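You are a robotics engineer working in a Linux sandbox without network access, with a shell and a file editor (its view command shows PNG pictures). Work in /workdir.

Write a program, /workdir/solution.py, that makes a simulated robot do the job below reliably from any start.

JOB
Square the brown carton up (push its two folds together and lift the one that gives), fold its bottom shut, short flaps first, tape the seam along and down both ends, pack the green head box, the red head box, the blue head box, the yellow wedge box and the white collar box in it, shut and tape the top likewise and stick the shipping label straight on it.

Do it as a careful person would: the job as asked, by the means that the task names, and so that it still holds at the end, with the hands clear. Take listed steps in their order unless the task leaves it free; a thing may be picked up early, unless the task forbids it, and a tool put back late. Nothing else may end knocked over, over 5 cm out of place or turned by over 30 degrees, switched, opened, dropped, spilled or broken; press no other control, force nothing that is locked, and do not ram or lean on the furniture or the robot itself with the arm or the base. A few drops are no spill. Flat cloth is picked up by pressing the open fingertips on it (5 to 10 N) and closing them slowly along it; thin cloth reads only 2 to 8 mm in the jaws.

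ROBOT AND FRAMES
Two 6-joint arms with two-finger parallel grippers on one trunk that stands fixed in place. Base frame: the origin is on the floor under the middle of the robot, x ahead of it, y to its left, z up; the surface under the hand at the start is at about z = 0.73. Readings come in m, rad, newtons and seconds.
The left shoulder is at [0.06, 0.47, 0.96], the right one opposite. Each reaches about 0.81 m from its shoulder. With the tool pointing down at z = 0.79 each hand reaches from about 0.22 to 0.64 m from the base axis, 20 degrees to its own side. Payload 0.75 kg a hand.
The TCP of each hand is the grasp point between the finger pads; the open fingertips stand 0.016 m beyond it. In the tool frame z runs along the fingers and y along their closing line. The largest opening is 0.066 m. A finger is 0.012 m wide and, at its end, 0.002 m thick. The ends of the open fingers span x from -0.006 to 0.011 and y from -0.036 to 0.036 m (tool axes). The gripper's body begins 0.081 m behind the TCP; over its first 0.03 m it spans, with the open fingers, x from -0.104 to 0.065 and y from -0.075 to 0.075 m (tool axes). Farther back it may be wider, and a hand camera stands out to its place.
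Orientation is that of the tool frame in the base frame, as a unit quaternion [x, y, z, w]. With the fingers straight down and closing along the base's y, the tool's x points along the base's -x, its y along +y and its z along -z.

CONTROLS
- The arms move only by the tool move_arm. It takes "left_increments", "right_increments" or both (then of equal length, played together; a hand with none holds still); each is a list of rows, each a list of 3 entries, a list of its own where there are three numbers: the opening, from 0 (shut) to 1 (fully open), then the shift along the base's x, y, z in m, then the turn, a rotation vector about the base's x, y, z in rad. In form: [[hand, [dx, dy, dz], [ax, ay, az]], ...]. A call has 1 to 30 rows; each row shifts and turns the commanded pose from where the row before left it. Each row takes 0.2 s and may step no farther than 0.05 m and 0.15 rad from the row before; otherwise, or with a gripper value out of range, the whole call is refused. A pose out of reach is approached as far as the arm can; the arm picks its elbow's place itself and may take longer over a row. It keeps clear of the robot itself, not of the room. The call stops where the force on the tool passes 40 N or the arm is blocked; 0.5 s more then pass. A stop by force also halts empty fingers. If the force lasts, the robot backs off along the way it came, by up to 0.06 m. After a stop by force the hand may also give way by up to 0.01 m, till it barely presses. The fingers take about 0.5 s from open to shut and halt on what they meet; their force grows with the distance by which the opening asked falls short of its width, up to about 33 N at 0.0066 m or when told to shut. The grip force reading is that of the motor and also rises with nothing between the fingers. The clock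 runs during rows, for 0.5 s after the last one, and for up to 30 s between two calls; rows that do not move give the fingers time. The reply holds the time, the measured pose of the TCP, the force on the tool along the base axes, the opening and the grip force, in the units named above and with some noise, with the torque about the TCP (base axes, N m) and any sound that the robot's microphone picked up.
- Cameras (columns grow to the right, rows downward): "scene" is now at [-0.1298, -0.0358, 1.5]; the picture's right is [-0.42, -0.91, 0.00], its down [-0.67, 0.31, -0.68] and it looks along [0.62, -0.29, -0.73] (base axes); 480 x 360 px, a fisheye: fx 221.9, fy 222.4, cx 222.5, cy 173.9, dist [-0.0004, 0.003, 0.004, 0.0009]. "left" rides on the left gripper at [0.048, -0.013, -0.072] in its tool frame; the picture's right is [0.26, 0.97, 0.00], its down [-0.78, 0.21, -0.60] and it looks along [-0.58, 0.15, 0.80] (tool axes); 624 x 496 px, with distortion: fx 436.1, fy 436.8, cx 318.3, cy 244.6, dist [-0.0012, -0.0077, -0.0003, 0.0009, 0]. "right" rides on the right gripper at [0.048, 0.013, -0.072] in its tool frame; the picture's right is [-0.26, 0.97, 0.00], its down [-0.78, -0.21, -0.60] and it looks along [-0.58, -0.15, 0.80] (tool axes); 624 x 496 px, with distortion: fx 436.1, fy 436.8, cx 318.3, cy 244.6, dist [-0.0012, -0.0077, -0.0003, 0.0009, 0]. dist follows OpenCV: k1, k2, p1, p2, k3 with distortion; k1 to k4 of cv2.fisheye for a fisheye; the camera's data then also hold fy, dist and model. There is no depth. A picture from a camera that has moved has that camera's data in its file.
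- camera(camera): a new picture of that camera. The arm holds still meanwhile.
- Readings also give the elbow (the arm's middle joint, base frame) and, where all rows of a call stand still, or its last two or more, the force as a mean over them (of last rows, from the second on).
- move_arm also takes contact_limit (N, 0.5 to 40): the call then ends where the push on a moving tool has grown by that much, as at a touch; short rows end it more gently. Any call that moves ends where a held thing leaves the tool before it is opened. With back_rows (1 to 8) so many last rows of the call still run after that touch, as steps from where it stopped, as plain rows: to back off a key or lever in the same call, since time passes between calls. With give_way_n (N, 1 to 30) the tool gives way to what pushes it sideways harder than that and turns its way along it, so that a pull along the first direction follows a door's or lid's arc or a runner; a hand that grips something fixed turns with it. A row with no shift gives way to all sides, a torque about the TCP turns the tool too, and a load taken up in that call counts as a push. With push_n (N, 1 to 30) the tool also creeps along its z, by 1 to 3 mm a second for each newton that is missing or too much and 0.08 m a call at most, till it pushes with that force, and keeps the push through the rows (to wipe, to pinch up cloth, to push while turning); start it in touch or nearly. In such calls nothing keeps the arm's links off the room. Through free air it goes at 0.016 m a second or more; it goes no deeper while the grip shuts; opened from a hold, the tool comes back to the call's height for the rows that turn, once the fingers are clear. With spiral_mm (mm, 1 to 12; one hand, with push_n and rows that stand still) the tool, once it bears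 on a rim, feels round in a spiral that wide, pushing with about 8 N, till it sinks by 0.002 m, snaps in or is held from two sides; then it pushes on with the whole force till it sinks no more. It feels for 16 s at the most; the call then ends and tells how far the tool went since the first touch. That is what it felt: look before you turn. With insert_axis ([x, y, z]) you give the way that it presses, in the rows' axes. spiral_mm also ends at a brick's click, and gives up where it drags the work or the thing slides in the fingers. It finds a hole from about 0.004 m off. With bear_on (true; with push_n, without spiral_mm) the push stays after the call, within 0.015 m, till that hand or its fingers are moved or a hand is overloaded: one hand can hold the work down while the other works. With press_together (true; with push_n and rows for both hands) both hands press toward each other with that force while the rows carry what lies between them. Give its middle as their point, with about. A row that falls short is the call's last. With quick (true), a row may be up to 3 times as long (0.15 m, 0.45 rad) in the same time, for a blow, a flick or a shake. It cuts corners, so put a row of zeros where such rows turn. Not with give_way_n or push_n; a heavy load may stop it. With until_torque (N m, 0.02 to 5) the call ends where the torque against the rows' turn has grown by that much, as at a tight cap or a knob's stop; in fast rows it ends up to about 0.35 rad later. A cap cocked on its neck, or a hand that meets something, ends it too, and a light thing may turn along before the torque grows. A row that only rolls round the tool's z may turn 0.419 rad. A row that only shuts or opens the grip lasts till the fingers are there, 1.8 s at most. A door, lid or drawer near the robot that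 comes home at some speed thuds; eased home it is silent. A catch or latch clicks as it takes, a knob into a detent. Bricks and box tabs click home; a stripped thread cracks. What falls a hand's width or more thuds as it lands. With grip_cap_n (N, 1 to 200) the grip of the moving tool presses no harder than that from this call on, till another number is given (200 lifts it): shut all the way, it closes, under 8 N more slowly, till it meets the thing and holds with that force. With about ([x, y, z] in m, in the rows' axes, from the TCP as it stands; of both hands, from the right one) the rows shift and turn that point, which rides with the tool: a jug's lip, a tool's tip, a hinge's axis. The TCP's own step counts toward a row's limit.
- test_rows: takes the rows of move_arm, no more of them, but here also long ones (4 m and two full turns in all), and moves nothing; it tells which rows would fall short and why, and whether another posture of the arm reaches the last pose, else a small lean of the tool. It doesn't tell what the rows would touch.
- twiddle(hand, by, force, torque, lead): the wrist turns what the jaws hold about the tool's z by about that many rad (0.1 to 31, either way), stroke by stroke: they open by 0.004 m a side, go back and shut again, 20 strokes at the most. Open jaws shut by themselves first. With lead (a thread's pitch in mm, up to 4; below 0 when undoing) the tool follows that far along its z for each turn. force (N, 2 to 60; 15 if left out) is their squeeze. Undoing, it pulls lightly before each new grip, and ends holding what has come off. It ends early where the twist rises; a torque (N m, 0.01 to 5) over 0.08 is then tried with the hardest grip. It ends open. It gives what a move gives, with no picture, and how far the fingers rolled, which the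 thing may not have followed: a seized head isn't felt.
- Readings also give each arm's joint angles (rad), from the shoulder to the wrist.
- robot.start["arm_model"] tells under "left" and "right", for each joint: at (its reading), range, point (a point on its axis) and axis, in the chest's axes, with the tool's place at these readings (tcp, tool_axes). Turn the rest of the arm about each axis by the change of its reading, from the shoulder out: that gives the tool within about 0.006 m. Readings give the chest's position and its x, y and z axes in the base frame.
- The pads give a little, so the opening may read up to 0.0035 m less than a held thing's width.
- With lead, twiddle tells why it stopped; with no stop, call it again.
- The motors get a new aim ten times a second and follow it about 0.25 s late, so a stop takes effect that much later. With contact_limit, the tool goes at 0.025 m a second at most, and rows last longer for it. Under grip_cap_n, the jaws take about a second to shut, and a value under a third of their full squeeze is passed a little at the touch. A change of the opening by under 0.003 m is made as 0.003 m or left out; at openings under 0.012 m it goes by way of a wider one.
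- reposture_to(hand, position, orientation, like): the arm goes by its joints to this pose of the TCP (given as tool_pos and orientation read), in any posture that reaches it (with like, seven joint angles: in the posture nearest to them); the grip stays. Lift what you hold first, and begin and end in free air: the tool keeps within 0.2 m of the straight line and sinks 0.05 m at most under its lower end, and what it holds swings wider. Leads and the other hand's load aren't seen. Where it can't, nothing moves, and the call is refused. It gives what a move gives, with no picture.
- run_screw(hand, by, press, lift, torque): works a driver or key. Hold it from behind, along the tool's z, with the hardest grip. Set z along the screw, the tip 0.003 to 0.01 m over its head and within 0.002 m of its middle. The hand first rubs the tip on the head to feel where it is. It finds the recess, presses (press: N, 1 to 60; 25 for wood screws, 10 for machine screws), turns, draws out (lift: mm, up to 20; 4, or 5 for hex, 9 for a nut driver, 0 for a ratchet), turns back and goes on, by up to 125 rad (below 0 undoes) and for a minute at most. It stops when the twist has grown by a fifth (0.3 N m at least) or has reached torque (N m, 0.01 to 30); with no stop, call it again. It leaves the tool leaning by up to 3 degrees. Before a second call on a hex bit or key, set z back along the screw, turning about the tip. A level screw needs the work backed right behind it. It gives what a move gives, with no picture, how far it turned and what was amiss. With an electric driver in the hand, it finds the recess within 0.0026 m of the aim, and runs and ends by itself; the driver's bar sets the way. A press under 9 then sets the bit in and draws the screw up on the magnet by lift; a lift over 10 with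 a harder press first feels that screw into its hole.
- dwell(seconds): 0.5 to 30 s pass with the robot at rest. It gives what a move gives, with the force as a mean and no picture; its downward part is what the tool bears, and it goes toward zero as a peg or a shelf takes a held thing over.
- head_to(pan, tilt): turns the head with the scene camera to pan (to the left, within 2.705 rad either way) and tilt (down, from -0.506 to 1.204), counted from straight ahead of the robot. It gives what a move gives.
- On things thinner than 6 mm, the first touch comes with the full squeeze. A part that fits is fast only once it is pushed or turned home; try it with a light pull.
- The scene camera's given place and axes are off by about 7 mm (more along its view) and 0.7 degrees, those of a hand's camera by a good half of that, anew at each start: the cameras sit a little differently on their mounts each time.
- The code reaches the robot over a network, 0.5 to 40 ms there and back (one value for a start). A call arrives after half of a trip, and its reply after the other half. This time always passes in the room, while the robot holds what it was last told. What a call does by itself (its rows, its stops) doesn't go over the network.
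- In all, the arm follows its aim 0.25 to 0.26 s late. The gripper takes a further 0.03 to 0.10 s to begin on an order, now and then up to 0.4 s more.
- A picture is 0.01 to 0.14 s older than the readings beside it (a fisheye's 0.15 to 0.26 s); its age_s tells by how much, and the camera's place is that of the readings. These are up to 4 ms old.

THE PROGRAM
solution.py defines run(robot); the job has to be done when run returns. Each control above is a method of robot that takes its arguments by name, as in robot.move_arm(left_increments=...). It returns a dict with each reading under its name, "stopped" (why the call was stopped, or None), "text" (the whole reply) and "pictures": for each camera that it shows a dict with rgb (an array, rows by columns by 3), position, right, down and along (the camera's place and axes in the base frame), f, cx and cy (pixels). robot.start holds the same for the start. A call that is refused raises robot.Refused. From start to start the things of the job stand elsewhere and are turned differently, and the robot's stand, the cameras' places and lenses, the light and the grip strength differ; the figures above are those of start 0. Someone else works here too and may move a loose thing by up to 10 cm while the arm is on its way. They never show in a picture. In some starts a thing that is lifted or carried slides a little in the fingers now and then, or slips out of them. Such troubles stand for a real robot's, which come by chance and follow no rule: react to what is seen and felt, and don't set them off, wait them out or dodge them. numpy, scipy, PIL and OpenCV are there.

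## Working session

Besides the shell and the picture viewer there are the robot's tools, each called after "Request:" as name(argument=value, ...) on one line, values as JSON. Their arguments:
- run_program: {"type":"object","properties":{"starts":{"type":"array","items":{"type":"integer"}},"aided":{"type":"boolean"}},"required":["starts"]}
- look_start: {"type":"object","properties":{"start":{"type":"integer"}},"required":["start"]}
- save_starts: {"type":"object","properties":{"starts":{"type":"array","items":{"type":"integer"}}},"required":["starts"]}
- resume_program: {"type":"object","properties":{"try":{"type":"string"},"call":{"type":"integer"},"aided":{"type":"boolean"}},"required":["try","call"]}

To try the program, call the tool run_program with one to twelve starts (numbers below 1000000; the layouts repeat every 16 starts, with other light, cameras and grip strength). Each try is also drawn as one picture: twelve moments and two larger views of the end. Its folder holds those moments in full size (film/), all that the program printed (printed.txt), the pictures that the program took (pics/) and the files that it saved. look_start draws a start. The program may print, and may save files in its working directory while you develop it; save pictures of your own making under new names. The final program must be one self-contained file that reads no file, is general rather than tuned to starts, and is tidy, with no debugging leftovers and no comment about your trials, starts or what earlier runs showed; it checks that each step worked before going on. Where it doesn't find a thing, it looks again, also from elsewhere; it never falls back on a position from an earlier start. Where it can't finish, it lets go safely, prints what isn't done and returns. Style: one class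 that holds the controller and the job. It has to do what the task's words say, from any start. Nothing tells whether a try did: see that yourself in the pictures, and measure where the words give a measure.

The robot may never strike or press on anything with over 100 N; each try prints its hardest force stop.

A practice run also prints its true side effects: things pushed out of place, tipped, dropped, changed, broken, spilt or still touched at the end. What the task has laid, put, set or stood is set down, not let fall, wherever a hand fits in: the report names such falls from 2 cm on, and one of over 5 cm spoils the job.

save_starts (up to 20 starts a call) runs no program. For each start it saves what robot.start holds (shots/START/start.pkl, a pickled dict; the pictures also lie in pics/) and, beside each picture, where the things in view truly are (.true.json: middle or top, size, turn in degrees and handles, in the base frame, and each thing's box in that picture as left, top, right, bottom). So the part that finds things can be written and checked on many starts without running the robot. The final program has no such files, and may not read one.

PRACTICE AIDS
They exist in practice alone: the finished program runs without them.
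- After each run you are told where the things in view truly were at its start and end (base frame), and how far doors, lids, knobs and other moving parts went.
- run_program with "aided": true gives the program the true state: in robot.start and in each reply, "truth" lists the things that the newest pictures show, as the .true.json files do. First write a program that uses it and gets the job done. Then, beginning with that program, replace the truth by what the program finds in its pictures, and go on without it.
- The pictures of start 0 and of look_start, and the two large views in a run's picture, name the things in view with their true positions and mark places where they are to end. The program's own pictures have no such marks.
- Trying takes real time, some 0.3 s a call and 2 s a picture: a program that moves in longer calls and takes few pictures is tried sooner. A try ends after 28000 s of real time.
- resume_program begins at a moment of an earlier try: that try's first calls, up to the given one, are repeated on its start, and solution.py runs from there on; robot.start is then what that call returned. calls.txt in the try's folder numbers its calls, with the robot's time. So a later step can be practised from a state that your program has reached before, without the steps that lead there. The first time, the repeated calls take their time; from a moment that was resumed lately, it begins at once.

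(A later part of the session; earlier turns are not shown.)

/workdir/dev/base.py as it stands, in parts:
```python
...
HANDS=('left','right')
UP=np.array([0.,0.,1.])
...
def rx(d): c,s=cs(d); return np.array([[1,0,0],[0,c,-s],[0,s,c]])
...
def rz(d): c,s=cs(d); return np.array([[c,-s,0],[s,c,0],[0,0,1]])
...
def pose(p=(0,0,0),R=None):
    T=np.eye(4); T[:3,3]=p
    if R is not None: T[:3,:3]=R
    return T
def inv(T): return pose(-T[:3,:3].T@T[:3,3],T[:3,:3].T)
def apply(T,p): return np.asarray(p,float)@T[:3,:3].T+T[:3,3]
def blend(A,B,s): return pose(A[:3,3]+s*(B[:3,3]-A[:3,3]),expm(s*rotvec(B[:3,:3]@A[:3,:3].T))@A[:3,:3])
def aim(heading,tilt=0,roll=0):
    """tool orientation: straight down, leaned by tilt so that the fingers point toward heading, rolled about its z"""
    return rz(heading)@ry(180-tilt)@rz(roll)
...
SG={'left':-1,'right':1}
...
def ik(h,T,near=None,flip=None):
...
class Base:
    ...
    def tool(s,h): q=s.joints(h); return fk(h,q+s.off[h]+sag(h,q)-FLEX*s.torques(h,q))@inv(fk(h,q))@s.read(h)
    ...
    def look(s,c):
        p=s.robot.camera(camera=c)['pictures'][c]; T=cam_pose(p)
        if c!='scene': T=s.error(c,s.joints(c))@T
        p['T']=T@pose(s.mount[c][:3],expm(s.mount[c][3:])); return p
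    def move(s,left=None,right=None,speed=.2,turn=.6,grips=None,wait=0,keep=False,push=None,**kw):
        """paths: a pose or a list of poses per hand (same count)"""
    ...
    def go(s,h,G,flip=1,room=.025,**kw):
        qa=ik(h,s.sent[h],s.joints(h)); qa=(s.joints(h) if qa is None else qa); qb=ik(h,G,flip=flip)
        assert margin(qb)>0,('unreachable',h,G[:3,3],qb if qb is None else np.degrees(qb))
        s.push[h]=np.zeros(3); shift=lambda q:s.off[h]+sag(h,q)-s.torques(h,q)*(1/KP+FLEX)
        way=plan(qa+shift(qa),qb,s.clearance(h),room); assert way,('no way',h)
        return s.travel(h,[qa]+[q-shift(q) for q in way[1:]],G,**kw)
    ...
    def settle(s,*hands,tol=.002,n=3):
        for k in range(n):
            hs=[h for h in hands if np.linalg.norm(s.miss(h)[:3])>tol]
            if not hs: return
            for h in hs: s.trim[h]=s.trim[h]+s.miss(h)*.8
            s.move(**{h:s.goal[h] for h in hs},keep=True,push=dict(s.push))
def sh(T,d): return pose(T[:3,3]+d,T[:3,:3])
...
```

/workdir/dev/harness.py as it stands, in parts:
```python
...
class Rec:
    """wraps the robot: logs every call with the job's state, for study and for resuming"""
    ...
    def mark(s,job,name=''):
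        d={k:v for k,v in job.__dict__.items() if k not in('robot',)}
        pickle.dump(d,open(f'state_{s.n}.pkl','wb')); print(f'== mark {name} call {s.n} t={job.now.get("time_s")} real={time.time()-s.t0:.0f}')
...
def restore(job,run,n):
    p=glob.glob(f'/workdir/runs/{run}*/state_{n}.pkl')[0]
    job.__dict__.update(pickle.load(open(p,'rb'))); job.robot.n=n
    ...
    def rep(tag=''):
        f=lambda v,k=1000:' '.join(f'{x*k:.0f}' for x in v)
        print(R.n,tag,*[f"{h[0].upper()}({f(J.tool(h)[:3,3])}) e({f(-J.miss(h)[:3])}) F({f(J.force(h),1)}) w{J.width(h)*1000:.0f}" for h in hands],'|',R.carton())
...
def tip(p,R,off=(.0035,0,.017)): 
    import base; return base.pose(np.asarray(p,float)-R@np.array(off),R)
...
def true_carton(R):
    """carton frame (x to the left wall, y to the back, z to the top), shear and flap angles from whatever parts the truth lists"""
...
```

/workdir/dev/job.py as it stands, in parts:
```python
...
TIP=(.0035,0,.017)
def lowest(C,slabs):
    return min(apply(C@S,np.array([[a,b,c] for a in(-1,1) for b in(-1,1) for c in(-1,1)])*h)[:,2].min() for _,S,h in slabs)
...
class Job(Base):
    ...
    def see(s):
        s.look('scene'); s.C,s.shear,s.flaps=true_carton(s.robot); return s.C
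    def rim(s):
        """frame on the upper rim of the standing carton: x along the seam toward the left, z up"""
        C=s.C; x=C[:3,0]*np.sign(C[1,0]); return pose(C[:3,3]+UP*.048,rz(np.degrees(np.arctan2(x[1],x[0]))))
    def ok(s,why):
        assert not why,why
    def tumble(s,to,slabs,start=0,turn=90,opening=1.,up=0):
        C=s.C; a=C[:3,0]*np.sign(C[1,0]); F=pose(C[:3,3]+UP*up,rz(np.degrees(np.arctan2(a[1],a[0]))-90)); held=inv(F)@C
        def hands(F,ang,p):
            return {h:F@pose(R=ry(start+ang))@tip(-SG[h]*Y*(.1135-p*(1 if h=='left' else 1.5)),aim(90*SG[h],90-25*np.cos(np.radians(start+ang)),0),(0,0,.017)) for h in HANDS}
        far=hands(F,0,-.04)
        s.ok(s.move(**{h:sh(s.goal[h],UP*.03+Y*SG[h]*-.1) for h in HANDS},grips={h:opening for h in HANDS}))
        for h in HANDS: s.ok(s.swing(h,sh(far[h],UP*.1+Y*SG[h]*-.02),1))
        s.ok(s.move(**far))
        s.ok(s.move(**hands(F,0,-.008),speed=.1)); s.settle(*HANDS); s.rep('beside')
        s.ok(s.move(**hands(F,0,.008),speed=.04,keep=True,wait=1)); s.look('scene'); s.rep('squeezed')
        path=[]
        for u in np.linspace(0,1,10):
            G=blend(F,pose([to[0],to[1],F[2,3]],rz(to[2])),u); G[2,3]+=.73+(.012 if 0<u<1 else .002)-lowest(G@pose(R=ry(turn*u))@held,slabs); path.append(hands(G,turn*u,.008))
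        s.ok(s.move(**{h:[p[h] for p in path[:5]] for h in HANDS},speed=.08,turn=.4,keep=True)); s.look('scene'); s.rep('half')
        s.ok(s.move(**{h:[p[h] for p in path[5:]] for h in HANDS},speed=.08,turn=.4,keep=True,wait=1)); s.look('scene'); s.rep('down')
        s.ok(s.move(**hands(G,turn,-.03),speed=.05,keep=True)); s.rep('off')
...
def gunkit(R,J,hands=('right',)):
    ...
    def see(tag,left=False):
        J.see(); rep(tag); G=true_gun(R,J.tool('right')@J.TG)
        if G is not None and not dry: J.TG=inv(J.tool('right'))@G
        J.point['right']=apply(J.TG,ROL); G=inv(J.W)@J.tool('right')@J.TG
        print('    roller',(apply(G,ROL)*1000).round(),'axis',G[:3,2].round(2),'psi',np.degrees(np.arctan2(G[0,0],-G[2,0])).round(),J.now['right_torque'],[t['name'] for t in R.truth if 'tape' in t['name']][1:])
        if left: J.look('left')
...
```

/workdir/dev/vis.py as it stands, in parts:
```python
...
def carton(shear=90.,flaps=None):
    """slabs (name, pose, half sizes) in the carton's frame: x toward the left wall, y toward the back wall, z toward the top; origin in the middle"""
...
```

```bash
cd /workdir; cat dev/vis.py | head -50; cat p.sh v.sh z.sh; cat > dev/x.py <<'EOF'
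from job import *
def run(robot):
    R=Rec(robot); J=Job(R); restore(J,'042',215); rep,at,see=gunkit(R,J,HANDS); J.see(); J.flaps.update(rb=93,lb=93)
    slabs=vis.carton(J.shear,J.flaps); A=J.rim()@pose([0,0,-.053]); D=1; held=inv(A@pose(R=rx(180)))@J.C; P=inv(J.C)@A
    hands=lambda A,ang,out=0:{h:A@tip([-SG[h]*(.1145+out),0,0],aim(180 if h=='left' else 0,72,SG[h]*ang*D)) for h in HANDS}
    def slip(tag):
        J.look('scene'); J.C=true_carton(R)[0]; rep(tag); print('     tips in carton',[(apply(inv(J.C@P)@J.tool(h),TIP)*1000).round() for h in HANDS])
    J.grip={h:0. for h in HANDS}; sq=lambda A,F=10:{h:A[:3,0]*SG[h]*F for h in HANDS}
    for h in HANDS:
        print('#',h,[np.degrees(ik(h,hands(A,a)[h],flip=1)).round() for a in (180,90,0)])
    for h in HANDS: J.ok(J.go(h,hands(A,180,.035)[h]))
    J.ok(J.move(**hands(A,180,.008),speed=.1)); J.settle(*HANDS); slip('beside'); R.mark(J)
    J.ok(J.move(**hands(A,180),speed=.03,keep=True,wait=1,push=sq(A))); slip('squeezed')
    path=[]; to=(.345,-.1,0)
    for u in np.linspace(0,1,19):
        G=blend(A,pose([to[0],to[1],A[2,3]],rz(90+to[2])),u); ang=180*(1-u); G[2,3]+=.73+(.02 if u<1 else -.001)-lowest(G@pose(R=rx(ang*D))@held,slabs); path.append((hands(G,ang),sq(G)))
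    for a,b in ((0,1),(1,4),(4,7),(7,10),(10,13),(13,16),(16,19)):
        J.ok(J.move(**{h:[p[h] for p,_ in path[a:b]] for h in HANDS},push={h:[f[h] for _,f in path[a:b]] for h in HANDS},speed=.08,turn=.4,keep=True)); slip(b)
    J.ok(J.move(**hands(G,0,.03),speed=.05,keep=True)); J.see(); rep('off'); R.mark(J)
EOF
python3 dev/dry.py
```

```text
from base import *
from scipy.ndimage import map_coordinates
LEN,WID,HGT,FLAP,THK=.22,.15,.096,.076,.0035
FLAPS=[w+e for e in 'bt' for w in 'frbl']
def carton(shear=90.,flaps=None):
    """slabs (name, pose, half sizes) in the carton's frame: x toward the left wall, y toward the back wall, z toward the top; origin in the middle"""
    a=np.radians(shear); d=np.array([-np.cos(a),np.sin(a),0])*WID; x=np.array([LEN,0,0])
    fr=-(x+d)/2; ring=[fr+x,fr,fr+d,fr+d+x]
    out=[]
    for k,w in enumerate('frbl'):
        A,B=ring[k],ring[(k+1)%4]; t=unit(B-A); n=np.cross(UP,t); L=np.linalg.norm(B-A)
        Tw=pose((A+B)/2+n*THK/2,np.column_stack([t,n,UP])); h=HGT/2-(.004 if k%2 else 0)
        out.append((w,Tw,np.array([L/2,THK/2,h])))
        for e,s in (('b',-1),('t',1)):
            ang=(flaps or {}).get(w+e,0.)
            out.append((w+e,Tw@pose([0,0,s*h],rx(s*ang))@pose([0,0,s*FLAP/2]),np.array([L/2-.003,THK/2,FLAP/2])))
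    return out
def lying(x,y,yaw,shear,table=.73):
    """pose of a carton lying on its front wall, whose middle is at x, y; yaw is the heading of its top"""
    R=rz(yaw)@np.array([[0,0,1],[1,0,0],[0,1,0.]]); a=np.radians(shear)
    return pose(np.array([x,y,table+THK+.0003])+R@[-np.cos(a)*WID/2,np.sin(a)*WID/2,0],R)
def placed(T,slabs): return [(n,T@S,h) for n,S,h in slabs]
def cast(o,v,slabs):
    """first hit of rays: distance, slab, face normal"""
    best=np.full(len(v),np.inf); idx=np.full(len(v),-1); nrm=np.zeros((len(v),3))
    for k,(_,T,h) in enumerate(slabs):
        R=T[:3,:3]; p=(o-T[:3,3])@R; d=v@R; d=np.where(np.abs(d)<1e-9,1e-9,d)
        a=(-h*np.sign(d)-p)/d; b=(h*np.sign(d)-p)/d; t=a.max(1); m=(t<=b.min(1))&(t>0)&(t<best)
        ax=a.argmax(1)[m]; best[m]=t[m]; idx[m]=k; nrm[m]=-R.T[ax]*np.sign(d[m,ax])[:,None]
    return best,idx,nrm
def edge_samples(slabs,step):
    K,P,D=[],[],[]
    for k,(_,T,h) in enumerate(slabs):
        for ax in range(3):
            n=int(2*h[ax]/step)
            if n<1: continue
            for s1 in (-1,1):
                for s2 in (-1,1):
                    p=np.zeros((n,3)); p[:,ax]=((np.arange(n)+.5)/n*2-1)*h[ax]; p[:,(ax+1)%3]=s1*h[(ax+1)%3]; p[:,(ax+2)%3]=s2*h[(ax+2)%3]
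                    K+= [k]*n; P.append(p); D.append(np.tile(np.eye(3)[ax],(n,1)))
    return np.array(K),np.vstack(P),np.vstack(D)
def world(slabs,K,P):
    T=np.array([s[1] for s in slabs])[K]; return np.einsum('nij,nj->ni',T[:,:3,:3],P)+T[:,:3,3]
def draw(pic,slabs,T=None,scale=1,im=None,col=(0,255,0)):
    T=cam_pose(pic) if T is None else T
    if im is None:
        im=pic['rgb'][:,:,::-1]; im=cv2.resize(np.clip(im*min(2.2,max(1,235/np.percentile(im,99))),0,255).astype(np.uint8),None,fx=scale,fy=scale,interpolation=cv2.INTER_CUBIC)
    K,P,D=edge_samples(slabs,.003); W=world(slabs,K,P); v=W-T[:3,3]; r=np.linalg.norm(v,axis=1)
    ok=(cast(T[:3,3],v/r[:,None],slabs)[0]>r-.001)&(v@T[:3,2]>.01)
    for u in (project(pic,W[ok],T)+.5)*scale-.5:
#!/bin/bash
R=$(ls -d /workdir/runs/${RUN}* | tail -1); echo $R $(date +%T); grep -v '^          ' $R/printed.txt | grep -v 'changed by as much as was asked' | cut -c1-${W:-220}
#!/bin/bash
# v.sh cols scale [first [count]] : montage of the newest run's pictures
rm -f /workdir/tmp/a.png; R=$(ls -d /workdir/runs/${RUN}* | tail -1); F=($(ls $R/pics/*.png | grep -v '/000_' | grep -E "${ONLY:-.}"))
python3 /workdir/mont.py /workdir/tmp/a.png $1 $2 rot ${F[@]:${3:-0}:${4:-99}}
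#!/bin/bash
# z.sh x y w h scale [first [count]] : zoomed crops of the newest run's scene pictures
R=$(ls -d /workdir/runs/${RUN}* | tail -1); F=($(ls $R/pics/*.png | grep -v '/000_' | grep -E "${ONLY:-scene}"))
python3 - $1 $2 $3 $4 $5 ${F[@]:${6:-0}:${7:-99}} <<'P'
import sys,cv2,numpy as np,os
x,y,w,h=map(int,sys.argv[1:5]); s=float(sys.argv[5]); o=[]
for f in sys.argv[6:]:
    im=cv2.imread(f)
    if 'scene' not in f: im=im[::-1,::-1]
    im=cv2.resize(im[y:y+h,x:x+w],None,fx=s,fy=s,interpolation=cv2.INTER_CUBIC); im=np.clip(im*min(2.2,max(1,235/np.percentile(im,99))),0,255).astype(np.uint8)
    cv2.putText(im,os.path.basename(f)[:3],(3,14),0,.5,(0,255,255)); o.append(im)
c=max(1,min(len(o),int(1400//(w*s)))); o+=[o[0]*0]*(-len(o)%c)
cv2.imwrite('/workdir/tmp/a.png',np.vstack([np.hstack(o[i:i+c]) for i in range(0,len(o),c)]))
P
dry ok
# left [array([ 28.,  34., 116., 101.,  63.,  31.]), array([ 28.,  34., 115., 100.,  63., -58.]), array([  29.,   33.,  116.,  101.,   63., -148.])]
# right [array([ 26.,  28., 133., 114.,  63.,  18.]), array([ 25.,  28., 133., 114.,  63., -71.]), array([  26.,   27.,  133.,  114.,   63., -161.])]
```

Request:
resume_program(try="runs/042_start0", call=215, aided=true)

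```text
start 0: the program ran to its end; ended at 408 s after 26 calls; force stops 0; side effects: none; picture: runs/044_start0/film.png
truly, at the start (base frame, m): brown carton middle [0.355, -0.14, 0.732], turned -90.0 degrees; green head box middle [0.464, 0.138, 0.745], turned -101.0 degrees; brown carton inside top [0.313, -0.14, 0.808], turned -90.0 degrees; red head box middle [0.269, 0.167, 0.746], turned -108.0 degrees; blue head box middle [0.437, 0.229, 0.747], turned -171.0 degrees; yellow wedge box middle [0.625, 0.069, 0.745], turned 177.0 degrees; white collar box middle [0.55, 0.196, 0.744], turned 10.0 degrees; shipping label middle [0.585, -0.045, 0.805], turned -90.0 degrees; brown carton left wall middle [0.355, -0.105, 0.738], turned to 2.0 degrees (shut 90.0, open 0.0); brown carton left bottom flap middle [0.273, -0.105, 0.738], turned to 0.0 degrees (shut 90.0, open 0.0); brown carton front bottom flap middle [0.269, -0.14, 0.732], turned to 0.0 degrees (shut 90.0, open 0.0); brown carton left top flap middle [0.437, -0.105, 0.738], turned to 0.0 degrees (shut 90.0, open 0.0); brown carton back bottom flap middle [0.269, -0.29, 0.741], turned to 0.0 degrees (shut 90.0, open 0.0); brown carton back wall middle [0.355, -0.29, 0.741], turned to 178.0 degrees (shut 90.0, open 0.0); brown carton front top flap middle [0.441, -0.14, 0.732], turned to 0.0 degrees (shut 90.0, open 0.0); brown carton back top flap middle [0.441, -0.29, 0.741], turned to 0.0 degrees (shut 90.0, open 0.0)
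truly, at the end (base frame, m): brown carton middle [0.261, -0.104, 0.854], turned -86.0 degrees; green head box middle [0.464, 0.138, 0.745], turned -101.0 degrees; brown carton inside top [0.338, -0.099, 0.896], turned -86.0 degrees; red head box middle [0.269, 0.167, 0.746], turned -108.0 degrees; blue head box middle [0.437, 0.229, 0.747], turned -171.0 degrees; yellow wedge box middle [0.625, 0.069, 0.745], turned 177.0 degrees; white collar box middle [0.55, 0.196, 0.744], turned 10.0 degrees; shipping label middle [0.585, -0.045, 0.805], turned -90.0 degrees; brown carton right top flap middle [0.345, -0.213, 0.772], turned to 1.4 degrees (shut 90.0, open 0.0); brown carton right wall middle [0.346, -0.214, 0.854], turned to 87.5 degrees (shut 90.0, open 0.0); brown carton left bottom flap middle [0.331, -0.028, 0.896], turned to 93.5 degrees (shut 90.0, open 0.0); brown carton back top flap middle [0.414, -0.1, 0.768], turned to 0.8 degrees (shut 90.0, open 0.0); brown carton front top flap middle [0.261, -0.104, 0.768], turned to 0.1 degrees (shut 90.0, open 0.0); brown carton back wall middle [0.415, -0.1, 0.854], turned to 92.5 degrees (shut 90.0, open 0.0); brown carton back bottom flap middle [0.377, -0.103, 0.902], turned to 90.3 degrees (shut 90.0, open 0.0); brown carton front bottom flap middle [0.299, -0.101, 0.902], turned to 90.4 degrees (shut 90.0, open 0.0)
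truly, parts that move: brown carton left wall turns from 90 (shut) to 0 (open) degrees: 2 at the start, 2 to 2 on the way, 2 at the end; brown carton left bottom flap turns from 90 (shut) to 0 (open) degrees: 0 at the start, 0 to 94.5 on the way, 93.5 at the end; brown carton front bottom flap turns from 90 (shut) to 0 (open) degrees: 0 at the start, 0 to 90.4 on the way, 90.4 at the end; brown carton left top flap turns from 90 (shut) to 0 (open) degrees: 0 at the start, 0 to 0 on the way, 0 at the end; brown carton back bottom flap turns from 90 (shut) to 0 (open) degrees: 0 at the start, 0 to 90.4 on the way, 90.3 at the end; brown carton back wall turns from 90 (shut) to 0 (open) degrees: 178 at the start, 92.5 to 178 on the way, 92.5 at the end; brown carton front top flap turns from 90 (shut) to 0 (open) degrees: 0 at the start, 0 to 0.9 on the way, 0.1 at the end; brown carton back top flap turns from 90 (shut) to 0 (open) degrees: 0 at the start, 0 to 1.3 on the way, 0.8 at the end
854) x(-0 100 0) z(-0 0 -100) sh87.5 fb90 bb90 lb94
     tips in carton [array([114.,  -3., -24.]), array([-114.,    9.,  -13.])]
235 13 L(356 59 840) e(2 4 -12) F(3 10 -2) w0 R(347 -201 848) e(1 4 -3) F(2 -10 -2) w0 | C(351 -70 854) x(-1 100 0) z(-0 0 -100) sh87.5 fb90 bb90 lb94
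     tips in carton [array([114.,  -4., -17.]), array([-115.,    7.,   -8.])]
237 16 L(356 48 842) e(6 5 -3) F(-1 13 2) w0 R(348 -213 849) e(2 4 4) F(-0 -11 4) w0 | C(350 -82 854) x(-1 100 0) z(-0 -0 -100) sh87.5 fb90 bb90 lb94
     tips in carton [array([115.,  -6., -16.]), array([-115.,    5.,   -9.])]
239 19 L(343 30 791) e(-2 0 -2) F(-2 9 2) w0 R(347 -226 801) e(2 4 8) F(-2 -9 7) w0 | C(342 -100 862) x(-6 99 8) z(-0 8 -100) sh87.5 fb90 bb90 lb94
     tips in carton [array([108.,  -8., -84.]), array([-115.,    2.,  -55.])]
241 off L(342 58 782) e(-3 -1 -10) F(2 -3 -3) w0 R(348 -256 796) e(3 4 3) F(1 1 0) w0 | C(338 -102 854) x(-7 100 0) z(-0 0 -100) sh87.5 fb90 bb90 lb94
== mark  call 241 t=407.9 real=56
                                                                                                                                                                                                                                                                                                                                                                                                                                                                                                                                                                                                                                                                                                                                                                                                                                                                                                                                                                                                                                                                                                                                                                                                                                                                                                                                                                                                                                                                                                                                                            .
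```

```bash
cd /workdir; ./p.sh; ./z.sh 60 40 300 240 1.4
```

```text
/workdir/runs/044_start0 12:13:00
# left [array([ 28.,  34., 116., 101.,  63.,  31.]), array([ 28.,  34., 115., 100.,  63., -58.]), array([  29.,   33.,  116.,  101.,   63., -148.])]
# right [array([ 26.,  28., 133., 114.,  63.,  18.]), array([ 25.,  28., 133., 114.,  63., -71.]), array([  26.,   27.,  133.,  114.,   63., -161.])]
223 beside L(367 113 852) e(1 -1 1) F(1 -0 1) w0 R(339 -163 849) e(1 0 -2) F(-1 -0 1) w0 | C(352 -25 854) x(10 100 0) z(-0 0 -100) sh87.5 fb90 bb90 lb94
     tips in carton [array([121.,  -1.,   1.]), array([-122.,   -1.,   -2.])]
== mark  call 223 t=392.2 real=19
225 squeezed L(362 106 852) e(-2 -0 1) F(-1 15 4) w0 R(340 -158 850) e(1 -2 -1) F(-4 -15 2) w0 | C(356 -26 854) x(6 100 -0) z(-0 -0 -100) sh87.5 fb90 bb90 lb94
     tips in carton [array([115.,   3.,   1.]), array([-115.,    8.,   -1.])]
227 1 L(365 107 862) e(0 0 -9) F(3 11 -4) w0 R(343 -157 865) e(4 -1 -6) F(-1 -13 -3) w0 | C(356 -25 854) x(4 100 -0) z(-0 -0 -100) sh87.5 fb90 bb90 lb94
     tips in carton [array([115.,  -3.,  11.]), array([-115.,    7.,   14.])]
229 4 L(365 98 881) e(2 5 -13) F(2 11 -2) w0 R(344 -165 890) e(2 3 -4) F(1 -9 -3) w0 | C(356 -33 854) x(4 100 0) z(0 0 -100) sh87.5 fb90 bb90 lb94
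     tips in carton [array([115.,  -2.,  29.]), array([-115.,    8.,   39.])]
231 7 L(366 86 878) e(5 5 -2) F(-1 14 2) w0 R(347 -176 888) e(3 4 8) F(-2 -10 6) w0 | C(356 -45 855) x(3 100 1) z(0 1 -100) sh87.5 fb90 bb90 lb94
     tips in carton [array([114.,  -3.,  23.]), array([-115.,    7.,   36.])]
233 10 L(359 72 831) e(1 4 -3) F(-1 14 2) w0 R(346 -188 841) e(0 5 7) F(-2 -10 7) w0 | C(352 -58 854) x(-0 100 0) z(-0 0 -100) sh87.5 fb90 bb90 lb94
     tips in carton [array([114.,  -3., -24.]), array([-114.,    9.,  -13.])]
235 13 L(356 59 840) e(2 4 -12) F(3 10 -2) w0 R(347 -201 848) e(1 4 -3) F(2 -10 -2) w0 | C(351 -70 854) x(-1 100 0) z(-0 0 -100) sh87.5 fb90 bb90 lb94
     tips in carton [array([114.,  -4., -17.]), array([-115.,    7.,   -8.])]
237 16 L(356 48 842) e(6 5 -3) F(-1 13 2) w0 R(348 -213 849) e(2 4 4) F(-0 -11 4) w0 | C(350 -82 854) x(-1 100 0) z(-0 -0 -100) sh87.5 fb90 bb90 lb94
     tips in carton [array([115.,  -6., -16.]), array([-115.,    5.,   -9.])]
239 19 L(343 30 791) e(-2 0 -2) F(-2 9 2) w0 R(347 -226 801) e(2 4 8) F(-2 -9 7) w0 | C(342 -100 862) x(-6 99 8) z(-0 8 -100) sh87.5 fb90 bb90 lb94
     tips in carton [array([108.,  -8., -84.]), array([-115.,    2.,  -55.])]
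241 off L(342 58 782) e(-3 -1 -10) F(2 -3 -3) w0 R(348 -256 796) e(3 4 3) F(1 1 0) w0 | C(338 -102 854) x(-7 100 0) z(-0 0 -100) sh87.5 fb90 bb90 lb94
== mark  call 241 t=407.9 real=56
```

View /workdir/tmp/a.png

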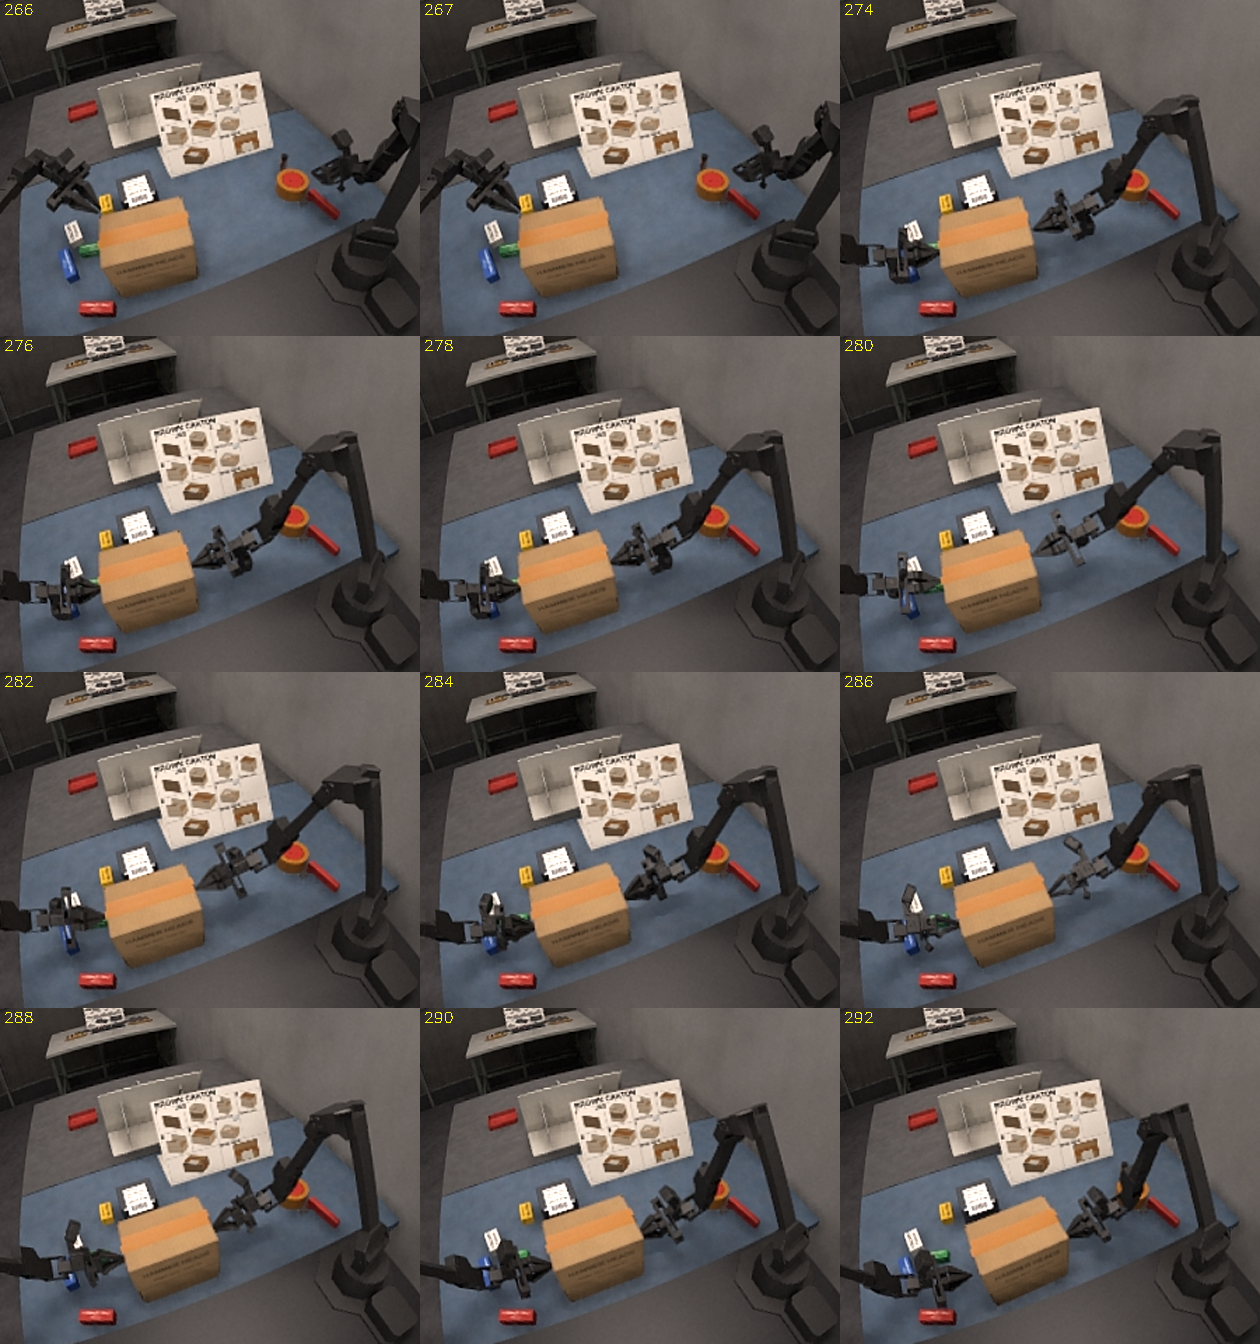

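```bash
cd /workdir; RUN=043 ./p.sh; RUN=022 ./p.sh | head -30; RUN=041 ./p.sh | head -12
```

```text
/workdir/runs/043_start0 12:13:34
223 beside L(311 118 850) e(1 -0 0) F(-1 1 2) w0 R(284 -156 849) e(0 0 -0) F(1 -1 -4) w0 | C(352 -25 854) x(10 100 0) z(-0 0 -100) sh87.5 fb90 bb90 lb94
     tips in carton [array([122.,  -1.,   0.]), array([-122.,   -0.,   -0.])]
== mark  call 223 t=386.6 real=16
224 squeezed L(308 109 851) e(-2 -1 1) F(-3 16 4) w0 R(286 -151 852) e(1 -2 2) F(-5 -17 2) w0 | C(354 -28 854) x(8 100 -0) z(-0 -0 -100) sh87.5 fb90 bb90 lb94
     tips in carton [array([117.,   1.,   2.]), array([-113.,    3.,    2.])]
225 1 L(310 109 856) e(-2 -0 -9) F(0 14 -5) w0 R(288 -151 862) e(1 -2 -3) F(-3 -14 -3) w0 | C(356 -27 859) x(7 100 -2) z(-4 -2 -100) sh87.5 fb90 bb90 lb94
     tips in carton [array([117.,   1.,   2.]), array([-113.,    3.,    2.])]
226 2 L(314 109 869) e(-4 -1 -11) F(-1 14 -4) w0 R(293 -151 877) e(0 -2 -3) F(-3 -13 -3) w0 | C(360 -28 867) x(7 100 -3) z(-15 -2 -99) sh87.5 fb90 bb90 lb94
     tips in carton [array([117.,   0.,   2.]), array([-112.,    2.,    2.])]
227 3 L(325 108 884) e(-2 -0 -11) F(0 14 -4) w0 R(302 -152 892) e(-0 -1 -3) F(-4 -13 -3) w0 | C(369 -29 874) x(8 100 -3) z(-29 -1 -96) sh87.5 fb90 bb90 lb94
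     tips in carton [array([118.,  -1.,   2.]), array([-113.,    1.,    2.])]
228 4 L(339 107 897) e(-2 -0 -12) F(-1 15 -4) w0 R(318 -153 908) e(1 -2 -2) F(-4 -14 -3) w0 | C(380 -30 879) x(7 100 -4) z(-44 -1 -90) sh87.5 fb90 bb90 lb94
     tips in carton [array([118.,  -3.,   3.]), array([-113.,    0.,    3.])]
229 5 L(357 105 912) e(-2 -0 -13) F(0 14 -4) w0 R(336 -155 920) e(2 -1 -4) F(-3 -15 -3) w0 | C(395 -31 886) x(7 100 -3) z(-56 1 -83) sh87.5 fb90 bb90 lb94
     tips in carton [array([117.,  -4.,   4.]), array([-113.,   -1.,    3.])]
230 6 L(382 103 930) e(1 0 -9) F(-1 15 -2) w0 R(358 -157 934) e(1 -1 -6) F(-3 -14 -2) w0 | C(418 -33 902) x(8 100 -1) z(-57 4 -82) sh87.5 fb90 bb90 lb94
     tips in carton [array([117.,  -4.,   4.]), array([-113.,   -1.,    2.])]
231 dwell L(382 103 930) e(1 0 -9) F(-1 15 -2) w0 R(358 -157 934) e(1 -1 -6) F(-3 -14 -2) w0 | C(419 -33 903) x(9 100 -1) z(-57 4 -82) sh87.5 fb90 bb90 lb94
     tips in carton [array([117.,  -4.,   2.]), array([-113.,   -1.,    2.])]
232 dwell L(382 103 930) e(1 0 -9) F(-1 15 -2) w0 R(358 -157 934) e(1 -1 -6) F(-3 -14 -2) w0 | C(419 -33 904) x(9 100 -1) z(-57 4 -82) sh87.5 fb90 bb90 lb94
     tips in carton [array([117.,  -3.,   1.]), array([-113.,   -1.,    1.])]
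233 dwell L(382 103 930) e(1 0 -9) F(-1 15 -2) w0 R(358 -157 934) e(1 -1 -6) F(-3 -14 -2) w0 | C(420 -33 904) x(9 100 -1) z(-57 4 -82) sh87.5 fb90 bb90 lb94
     tips in carton [array([117.,  -4.,   1.]), array([-113.,   -1.,    1.])]
/workdir/runs/022_start0 12:13:34
54 beside L(356 -15 815) e(2 0 -0) F(2 -2 -0) w66 R(355 -293 815) e(1 -1 -0) F(2 0 0) w66 | C(354 -152 808) x(-0 100 -0) z(100 0 0) sh83.5 
56 squeezed L(356 -26 813) e(2 5 -2) F(-2 4 2) w66 R(354 -272 814) e(-0 -3 -1) F(1 -2 0) w66 | C(353 -153 825) x(-0 98 -17) z(100 0 -0) sh62.7 
58 half L(349 19 875) e(-2 -1 -12) F(4 -3 -4) w66 R(349 -223 883) e(-3 -3 -3) F(-3 -2 1) w66 | C(331 -93 842) x(15 94 -32) z(99 -15 -0) sh61.8 
60 down L(350 87 865) e(10 4 9) F(1 6 4) w65 R(350 -168 857) e(10 -10 1) F(1 -9 2) w66 | C(339 -41 837) x(-4 96 -27) z(100 4 -0) sh75.2 
61 off L(337 117 854) e(-3 -4 -2) F(2 -1 -3) w66 R(339 -212 853) e(-1 3 -4) F(2 1 -2) w66 | C(329 -37 806) x(-0 100 0) z(100 0 -0) sh76.1 
62  L(337 117 854) e(-3 -4 -2) F(2 -1 -3) w66 R(339 -212 853) e(-1 3 -4) F(2 1 -2) w66 | C(329 -37 806) x(-0 100 0) z(100 0 -0) sh76.1 
== mark  call 62 t=102.4 real=41
[array([ 30.,  41., 125., 121.,  84., -78.]), array([ 11.,  40., 131., 103.,  88., -77.])]
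............................................................................................................................................................................................................................
/workdir/runs/041_start0 12:13:34
211 373.7 L(428 72 948) e(0 0 0) F(3 -2 -0) w10 R(400 -503 911) e(-7 1 -15) F(-0 1 -8) w22 | C(352 -25 854) x(10 100 0) z(-0 0 -100) sh87.5 fb90 bb90 lb94
212 374.4 L(428 72 948) e(0 0 1) F(2 -2 -1) w10 R(400 -503 912) e(-7 1 -14) F(-0 -0 -7) w22 | C(352 -25 854) x(10 100 0) z(-0 0 -100) sh87.5 fb90 bb90 lb94
220 beside L(367 114 858) e(2 1 -0) F(-1 0 1) w66 R(339 -162 856) e(0 0 -2) F(-0 -1 -2) w66 | C(352 -25 854) x(10 100 0) z(-0 0 -100) sh87.5 fb90 bb90 lb94
222 squeezed L(365 108 856) e(0 3 -3) F(-2 14 -0) w66 R(342 -157 858) e(3 -2 0) F(-3 -14 0) w66 | C(355 -24 854) x(5 100 0) z(0 0 -100) sh87.5 fb90 bb90 lb94
224 6 L(358 90 886) e(16 9 2) F(1 16 5) w65 R(352 -176 894) e(-0 6 9) F(-4 -13 8) w65 | C(361 -44 854) x(-2 100 0) z(0 0 -100) sh87.5 fb90 bb90 lb94
226 13 L(324 46 861) e(-1 3 -11) F(-4 12 -1) w66 R(386 -209 866) e(3 1 -7) F(3 -10 -4) w66 | C(361 -80 884) x(-29 96 -4) z(33 6 -94) sh87.5 fb90 bb90 lb94
228 19 L(312 -2 890) e(14 -5 27) F(-4 17 18) w65 R(393 -207 889) e(0 25 26) F(6 1 18) w65 | C(261 -145 810) x(-31 95 0) z(95 31 -5) sh87.4 fb90 bb90 bt32 lb93
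230 off L(285 30 855) e(-1 -0 -8) F(2 -2 -2) w66 R(410 -255 878) e(6 5 14) F(1 -1 11) w65 | C(268 -178 840) x(-30 89 34) z(95 31 -0) sh87.4 bt38 lb93
== mark  call 230 t=403.2 real=64
FAILED AssertionError(('unreachable', 'left', array([ 0.2086, -0.1626,  1.0063]), None)) ['run:6', 'splay:92', 'go:218']
```

```bash
cd /workdir; cat > dev/x.py <<'EOF'
from job import *
def run(robot):
    R=Rec(robot); J=Job(R); restore(J,'044',223); rep,at,see=gunkit(R,J,HANDS)
    hands=lambda A,ang,t,out=0:{h:A@tip([-SG[h]*(.1145+out),0,0],aim(180 if h=='left' else 0,t,SG[h]*ang)) for h in HANDS}
    sq=lambda A,F=10:{h:A[:3,0]*SG[h]*F for h in HANDS}
    for y,z,ang,t in ((.04,-.06,180,75),(0,-.06,180,88),(0,-.06,90,75),(.04,-.06,90,75),(0,-.06,0,75),(.04,-.06,0,75),(0,-.08,0,75),(0,-.06,0,88)):
        J.C=true_carton(R)[0]; A=J.rim()@pose([0,y,z]); P=inv(J.C)@A
        def tips(): C=true_carton(R)[0]; return np.array([apply(inv(C@P)@J.tool(h),TIP)*1000 for h in HANDS])
        J.ok(J.move(**hands(A,ang,t,.012),speed=.1)); J.settle(*HANDS)
        J.ok(J.move(**hands(A,ang,t),speed=.03,keep=True,wait=1,push=sq(A))); a=tips()
        J.ok(J.move(**hands(sh(A,UP*.025),ang,t),speed=.05,keep=True,push=sq(A))); b=tips()
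        print('#',y,z,ang,t,a.round().ravel(),(b-a).round().ravel(),R.carton())
        J.ok(J.move(**hands(sh(A,-UP*.005),ang,t),speed=.05,keep=True,push=sq(A))); J.ok(J.move(**hands(A,ang,t,.015),speed=.05,keep=True))
EOF
python3 dev/dry.py | tail -12 | cut -c1-60
```

```text
dry ok
# 0.04 -0.06 180 75 [ 101.   11.    4. -106.    6.    4.] [ 
# 0 -0.06 180 88 [  99.   14.    2. -105.    9.    2.] [ 0. 
# 0 -0.06 90 75 [  98.   13.    4. -104.    8.    4.] [ 0.  
# 0.04 -0.06 90 75 [ 101.   11.    4. -106.    6.    4.] [ 0
# 0 -0.06 0 75 [  98.   13.    4. -104.    8.    4.] [ 0.  0
# 0.04 -0.06 0 75 [ 101.   11.    4. -106.    6.    4.] [ 0.
# 0 -0.08 0 75 [  98.   13.    4. -104.    8.    4.] [ 0.  0
# 0 -0.06 0 88 [  99.   14.    2. -105.    9.    2.] [ 0.  0
```

Request:
resume_program(try="runs/044_start0", call=223, aided=true)

```text
start 0: the program ran to its end; ended at 461 s after 56 calls; force stops 1, the hardest at 40 N; side effects: none; picture: runs/045_start0/film.png
truly, at the start (base frame, m): brown carton middle [0.355, -0.14, 0.732], turned -90.0 degrees; green head box middle [0.464, 0.138, 0.745], turned -101.0 degrees; brown carton inside top [0.313, -0.14, 0.808], turned -90.0 degrees; red head box middle [0.269, 0.167, 0.746], turned -108.0 degrees; blue head box middle [0.437, 0.229, 0.747], turned -171.0 degrees; yellow wedge box middle [0.625, 0.069, 0.745], turned 177.0 degrees; white collar box middle [0.55, 0.196, 0.744], turned 10.0 degrees; shipping label middle [0.585, -0.045, 0.805], turned -90.0 degrees; brown carton left wall middle [0.355, -0.105, 0.738], turned to 2.0 degrees (shut 90.0, open 0.0); brown carton left bottom flap middle [0.273, -0.105, 0.738], turned to 0.0 degrees (shut 90.0, open 0.0); brown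 carton front bottom flap middle [0.269, -0.14, 0.732], turned to 0.0 degrees (shut 90.0, open 0.0); brown carton left top flap middle [0.437, -0.105, 0.738], turned to 0.0 degrees (shut 90.0, open 0.0); brown carton back bottom flap middle [0.269, -0.29, 0.741], turned to 0.0 degrees (shut 90.0, open 0.0); brown carton back wall middle [0.355, -0.29, 0.741], turned to 178.0 degrees (shut 90.0, open 0.0); brown carton front top flap middle [0.441, -0.14, 0.732], turned to 0.0 degrees (shut 90.0, open 0.0); brown carton back top flap middle [0.441, -0.29, 0.741], turned to 0.0 degrees (shut 90.0, open 0.0)
truly, at the end (base frame, m): brown carton middle [0.304, -0.024, 0.854], turned -93.0 degrees; brown carton inside top [0.381, -0.028, 0.896], turned -93.0 degrees; red head box middle [0.269, 0.167, 0.746], turned -108.0 degrees; blue head box middle [0.465, 0.199, 0.747], turned -167.0 degrees; yellow wedge box middle [0.625, 0.069, 0.745], turned 177.0 degrees; white collar box middle [0.56, 0.194, 0.744], turned 10.0 degrees; shipping label middle [0.585, -0.045, 0.805], turned -90.0 degrees; brown carton right wall middle [0.375, -0.143, 0.854], turned to 87.5 degrees (shut 90.0, open 0.0); brown carton right top flap middle [0.374, -0.143, 0.772], turned to -0.0 degrees (shut 90.0, open 0.0); brown carton left bottom flap middle [0.384, 0.042, 0.896], turned to 94.1 degrees (shut 90.0, open 0.0); brown carton front bottom flap middle [0.343, -0.026, 0.902], turned to 90.3 degrees (shut 90.0, open 0.0); brown carton back bottom flap middle [0.419, -0.037, 0.902], turned to 90.1 degrees (shut 90.0, open 0.0); brown carton back wall middle [0.457, -0.039, 0.854], turned to 92.5 degrees (shut 90.0, open 0.0); brown carton back top flap middle [0.457, -0.039, 0.768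], turned to 1.4 degrees (shut 90.0, open 0.0); brown carton front top flap middle [0.305, -0.024, 0.768], turned to 0.1 degrees (shut 90.0, open 0.0); label feeder middle [0.611, -0.045, 0.767], turned -90.0 degrees
truly, parts that move: brown carton left wall turns from 90 (shut) to 0 (open) degrees: 2 at the start, 2 to 2 on the way, 2 at the end; brown carton left bottom flap turns from 90 (shut) to 0 (open) degrees: 0 at the start, 0 to 94.5 on the way, 94.1 at the end; brown carton front bottom flap turns from 90 (shut) to 0 (open) degrees: 0 at the start, 0 to 90.4 on the way, 90.3 at the end; brown carton left top flap turns from 90 (shut) to 0 (open) degrees: 0 at the start, 0 to 0 on the way, 0 at the end; brown carton back bottom flap turns from 90 (shut) to 0 (open) degrees: 0 at the start, 0 to 90.4 on the way, 90.1 at the end; brown carton back wall turns from 90 (shut) to 0 (open) degrees: 178 at the start, 92.5 to 178 on the way, 92.5 at the end; brown carton front top flap turns from 90 (shut) to 0 (open) degrees: 0 at the start, -1.6 to 1.3 on the way, 0.1 at the end; brown carton back top flap turns from 90 (shut) to 0 (open) degrees: 0 at the start, 0 to 3 on the way, 1.4 at the end
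ured one
# 0 -0.06 180 88 [ 113.   -9.   32. -113.   12.   -0.] [ 1.  2. -6. -0.  0.  1.] C(357 -25 861) x(7 100 -7) z(-1 -7 -100) sh87.5 fb90 bb90 lb94
# 0 -0.06 90 75 [ 114.   10.   -1. -114.    8.    3.] [-0.  0. -1. -0. -0.  0.] C(364 -30 876) x(6 100 1) z(1 1 -100) sh87.5 fb90 bb90 lb94
# 0.04 -0.06 90 75 [ 116.    9.    2. -112.    4.    5.] [-0.  0. -0. -0.  0.  1.] C(368 -29 874) x(3 100 -0) z(0 -0 -100) sh87.5 fb90 bb90 lb94
# 0 -0.06 0 75 [ 115.    4.    1. -116.    1.    2.] [0. 1. 0. 0. 0. 0.] C(371 -29 871) x(4 100 -1) z(1 -1 -100) sh87.5 fb90 bb90 lb94
# 0.04 -0.06 0 75 [ 117.    8.    3. -113.    8.    2.] [-0.  0. -0. -0. -0.  0.] C(376 -32 873) x(5 100 2) z(-2 2 -100) sh87.5 fb90 bb90 lb94
# 0 -0.08 0 75 [ 115.    3.    0. -115.    2.    3.] [ 0. -0.  0.  0.  1. -0.] C(380 -31 869) x(4 100 -1) z(0 -1 -100) sh87.5 fb90 bb90 lb94
# 0 -0.06 0 88 [ 114.    6.    2. -113.    4.    1.] [-0.  0. -0. -0.  0.  0.] C(385 -32 871) x(5 100 -1) z(0 -1 -100) sh87.5 fb90 bb90 lb94
                                                                                                                                                                                                                                                                                                                                                                                                                                                                                                                                                                                                                                                                                                                                                                                                                                                                                                                                                                                                                                                                                                                                                                                                                                                                                                                                                                                                                                                          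                                                                                                  .
```

```bash
cd /workdir; ./p.sh
```

```text
/workdir/runs/045_start0 12:17:12
# 0.04 -0.06 180 75 [ 117.    8.   -1. -113.    9.    2.] [-0. -0.  0.  0. -0.  0.] C(361 -26 873) x(8 100 -4) z(-1 -4 -100) sh87.5 fb90 bb90 lb94
   [233] stopped: stopped in row 1 (right hand): the force on the tool passed its limit at 40 N (the readings are from after the stop); the commanded pose is now the measured one
# 0 -0.06 180 88 [ 113.   -9.   32. -113.   12.   -0.] [ 1.  2. -6. -0.  0.  1.] C(357 -25 861) x(7 100 -7) z(-1 -7 -100) sh87.5 fb90 bb90 lb94
# 0 -0.06 90 75 [ 114.   10.   -1. -114.    8.    3.] [-0.  0. -1. -0. -0.  0.] C(364 -30 876) x(6 100 1) z(1 1 -100) sh87.5 fb90 bb90 lb94
# 0.04 -0.06 90 75 [ 116.    9.    2. -112.    4.    5.] [-0.  0. -0. -0.  0.  1.] C(368 -29 874) x(3 100 -0) z(0 -0 -100) sh87.5 fb90 bb90 lb94
# 0 -0.06 0 75 [ 115.    4.    1. -116.    1.    2.] [0. 1. 0. 0. 0. 0.] C(371 -29 871) x(4 100 -1) z(1 -1 -100) sh87.5 fb90 bb90 lb94
# 0.04 -0.06 0 75 [ 117.    8.    3. -113.    8.    2.] [-0.  0. -0. -0. -0.  0.] C(376 -32 873) x(5 100 2) z(-2 2 -100) sh87.5 fb90 bb90 lb94
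# 0 -0.08 0 75 [ 115.    3.    0. -115.    2.    3.] [ 0. -0.  0.  0.  1. -0.] C(380 -31 869) x(4 100 -1) z(0 -1 -100) sh87.5 fb90 bb90 lb94
# 0 -0.06 0 88 [ 114.    6.    2. -113.    4.    1.] [-0.  0. -0. -0.  0.  0.] C(385 -32 871) x(5 100 -1) z(0 -1 -100) sh87.5 fb90 bb90 lb94
```

```bash
cd /workdir; cat > dev/x.py <<'EOF'
from job import *
def run(robot):
    R=Rec(robot); J=Job(R); restore(J,'044',223); rep,at,see=gunkit(R,J,HANDS)
    slabs=vis.carton(J.shear,J.flaps); A=J.rim()@pose([0,0,-.062]); D=1; held=inv(A@pose(R=rx(180)))@J.C; P=inv(J.C)@A
    hands=lambda A,ang,out=0:{h:A@tip([-SG[h]*(.1145+out),0,0],aim(180 if h=='left' else 0,72,SG[h]*ang*D)) for h in HANDS}
    def slip(tag):
        J.C=true_carton(R)[0]; rep(tag); print('     tips in carton',[(apply(inv(J.C@P)@J.tool(h),TIP)*1000).round() for h in HANDS])
    J.grip={h:0. for h in HANDS}; sq=lambda A,F=10:{h:A[:3,0]*SG[h]*F for h in HANDS}
    J.ok(J.move(**hands(A,180,.008),speed=.1)); J.settle(*HANDS); slip('beside')
    J.ok(J.move(**hands(A,180),speed=.03,keep=True,wait=1,push=sq(A))); slip('squeezed')
    path=[]; to=(.345,-.1,0)
    for u in np.linspace(0,1,19):
        G=blend(A,pose([to[0],to[1],A[2,3]],rz(90+to[2])),u); ang=180*(1-u); G[2,3]+=.73+(.02 if u<1 else -.001)-lowest(G@pose(R=rx(ang*D))@held,slabs); path.append((hands(G,ang),sq(G)))
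    for a,b in ((0,1),(1,4),(4,7),(7,10),(10,13),(13,16),(16,19)):
        J.ok(J.move(**{h:[p[h] for p,_ in path[a:b]] for h in HANDS},push={h:[f[h] for _,f in path[a:b]] for h in HANDS},speed=.08,turn=.4,keep=True)); slip(b)
    J.ok(J.move(**hands(G,0,.03),speed=.05,keep=True)); J.see(); rep('off'); R.mark(J)
EOF
python3 dev/dry.py | tail -12 | cut -c1-60
```

```text
dry ok
```

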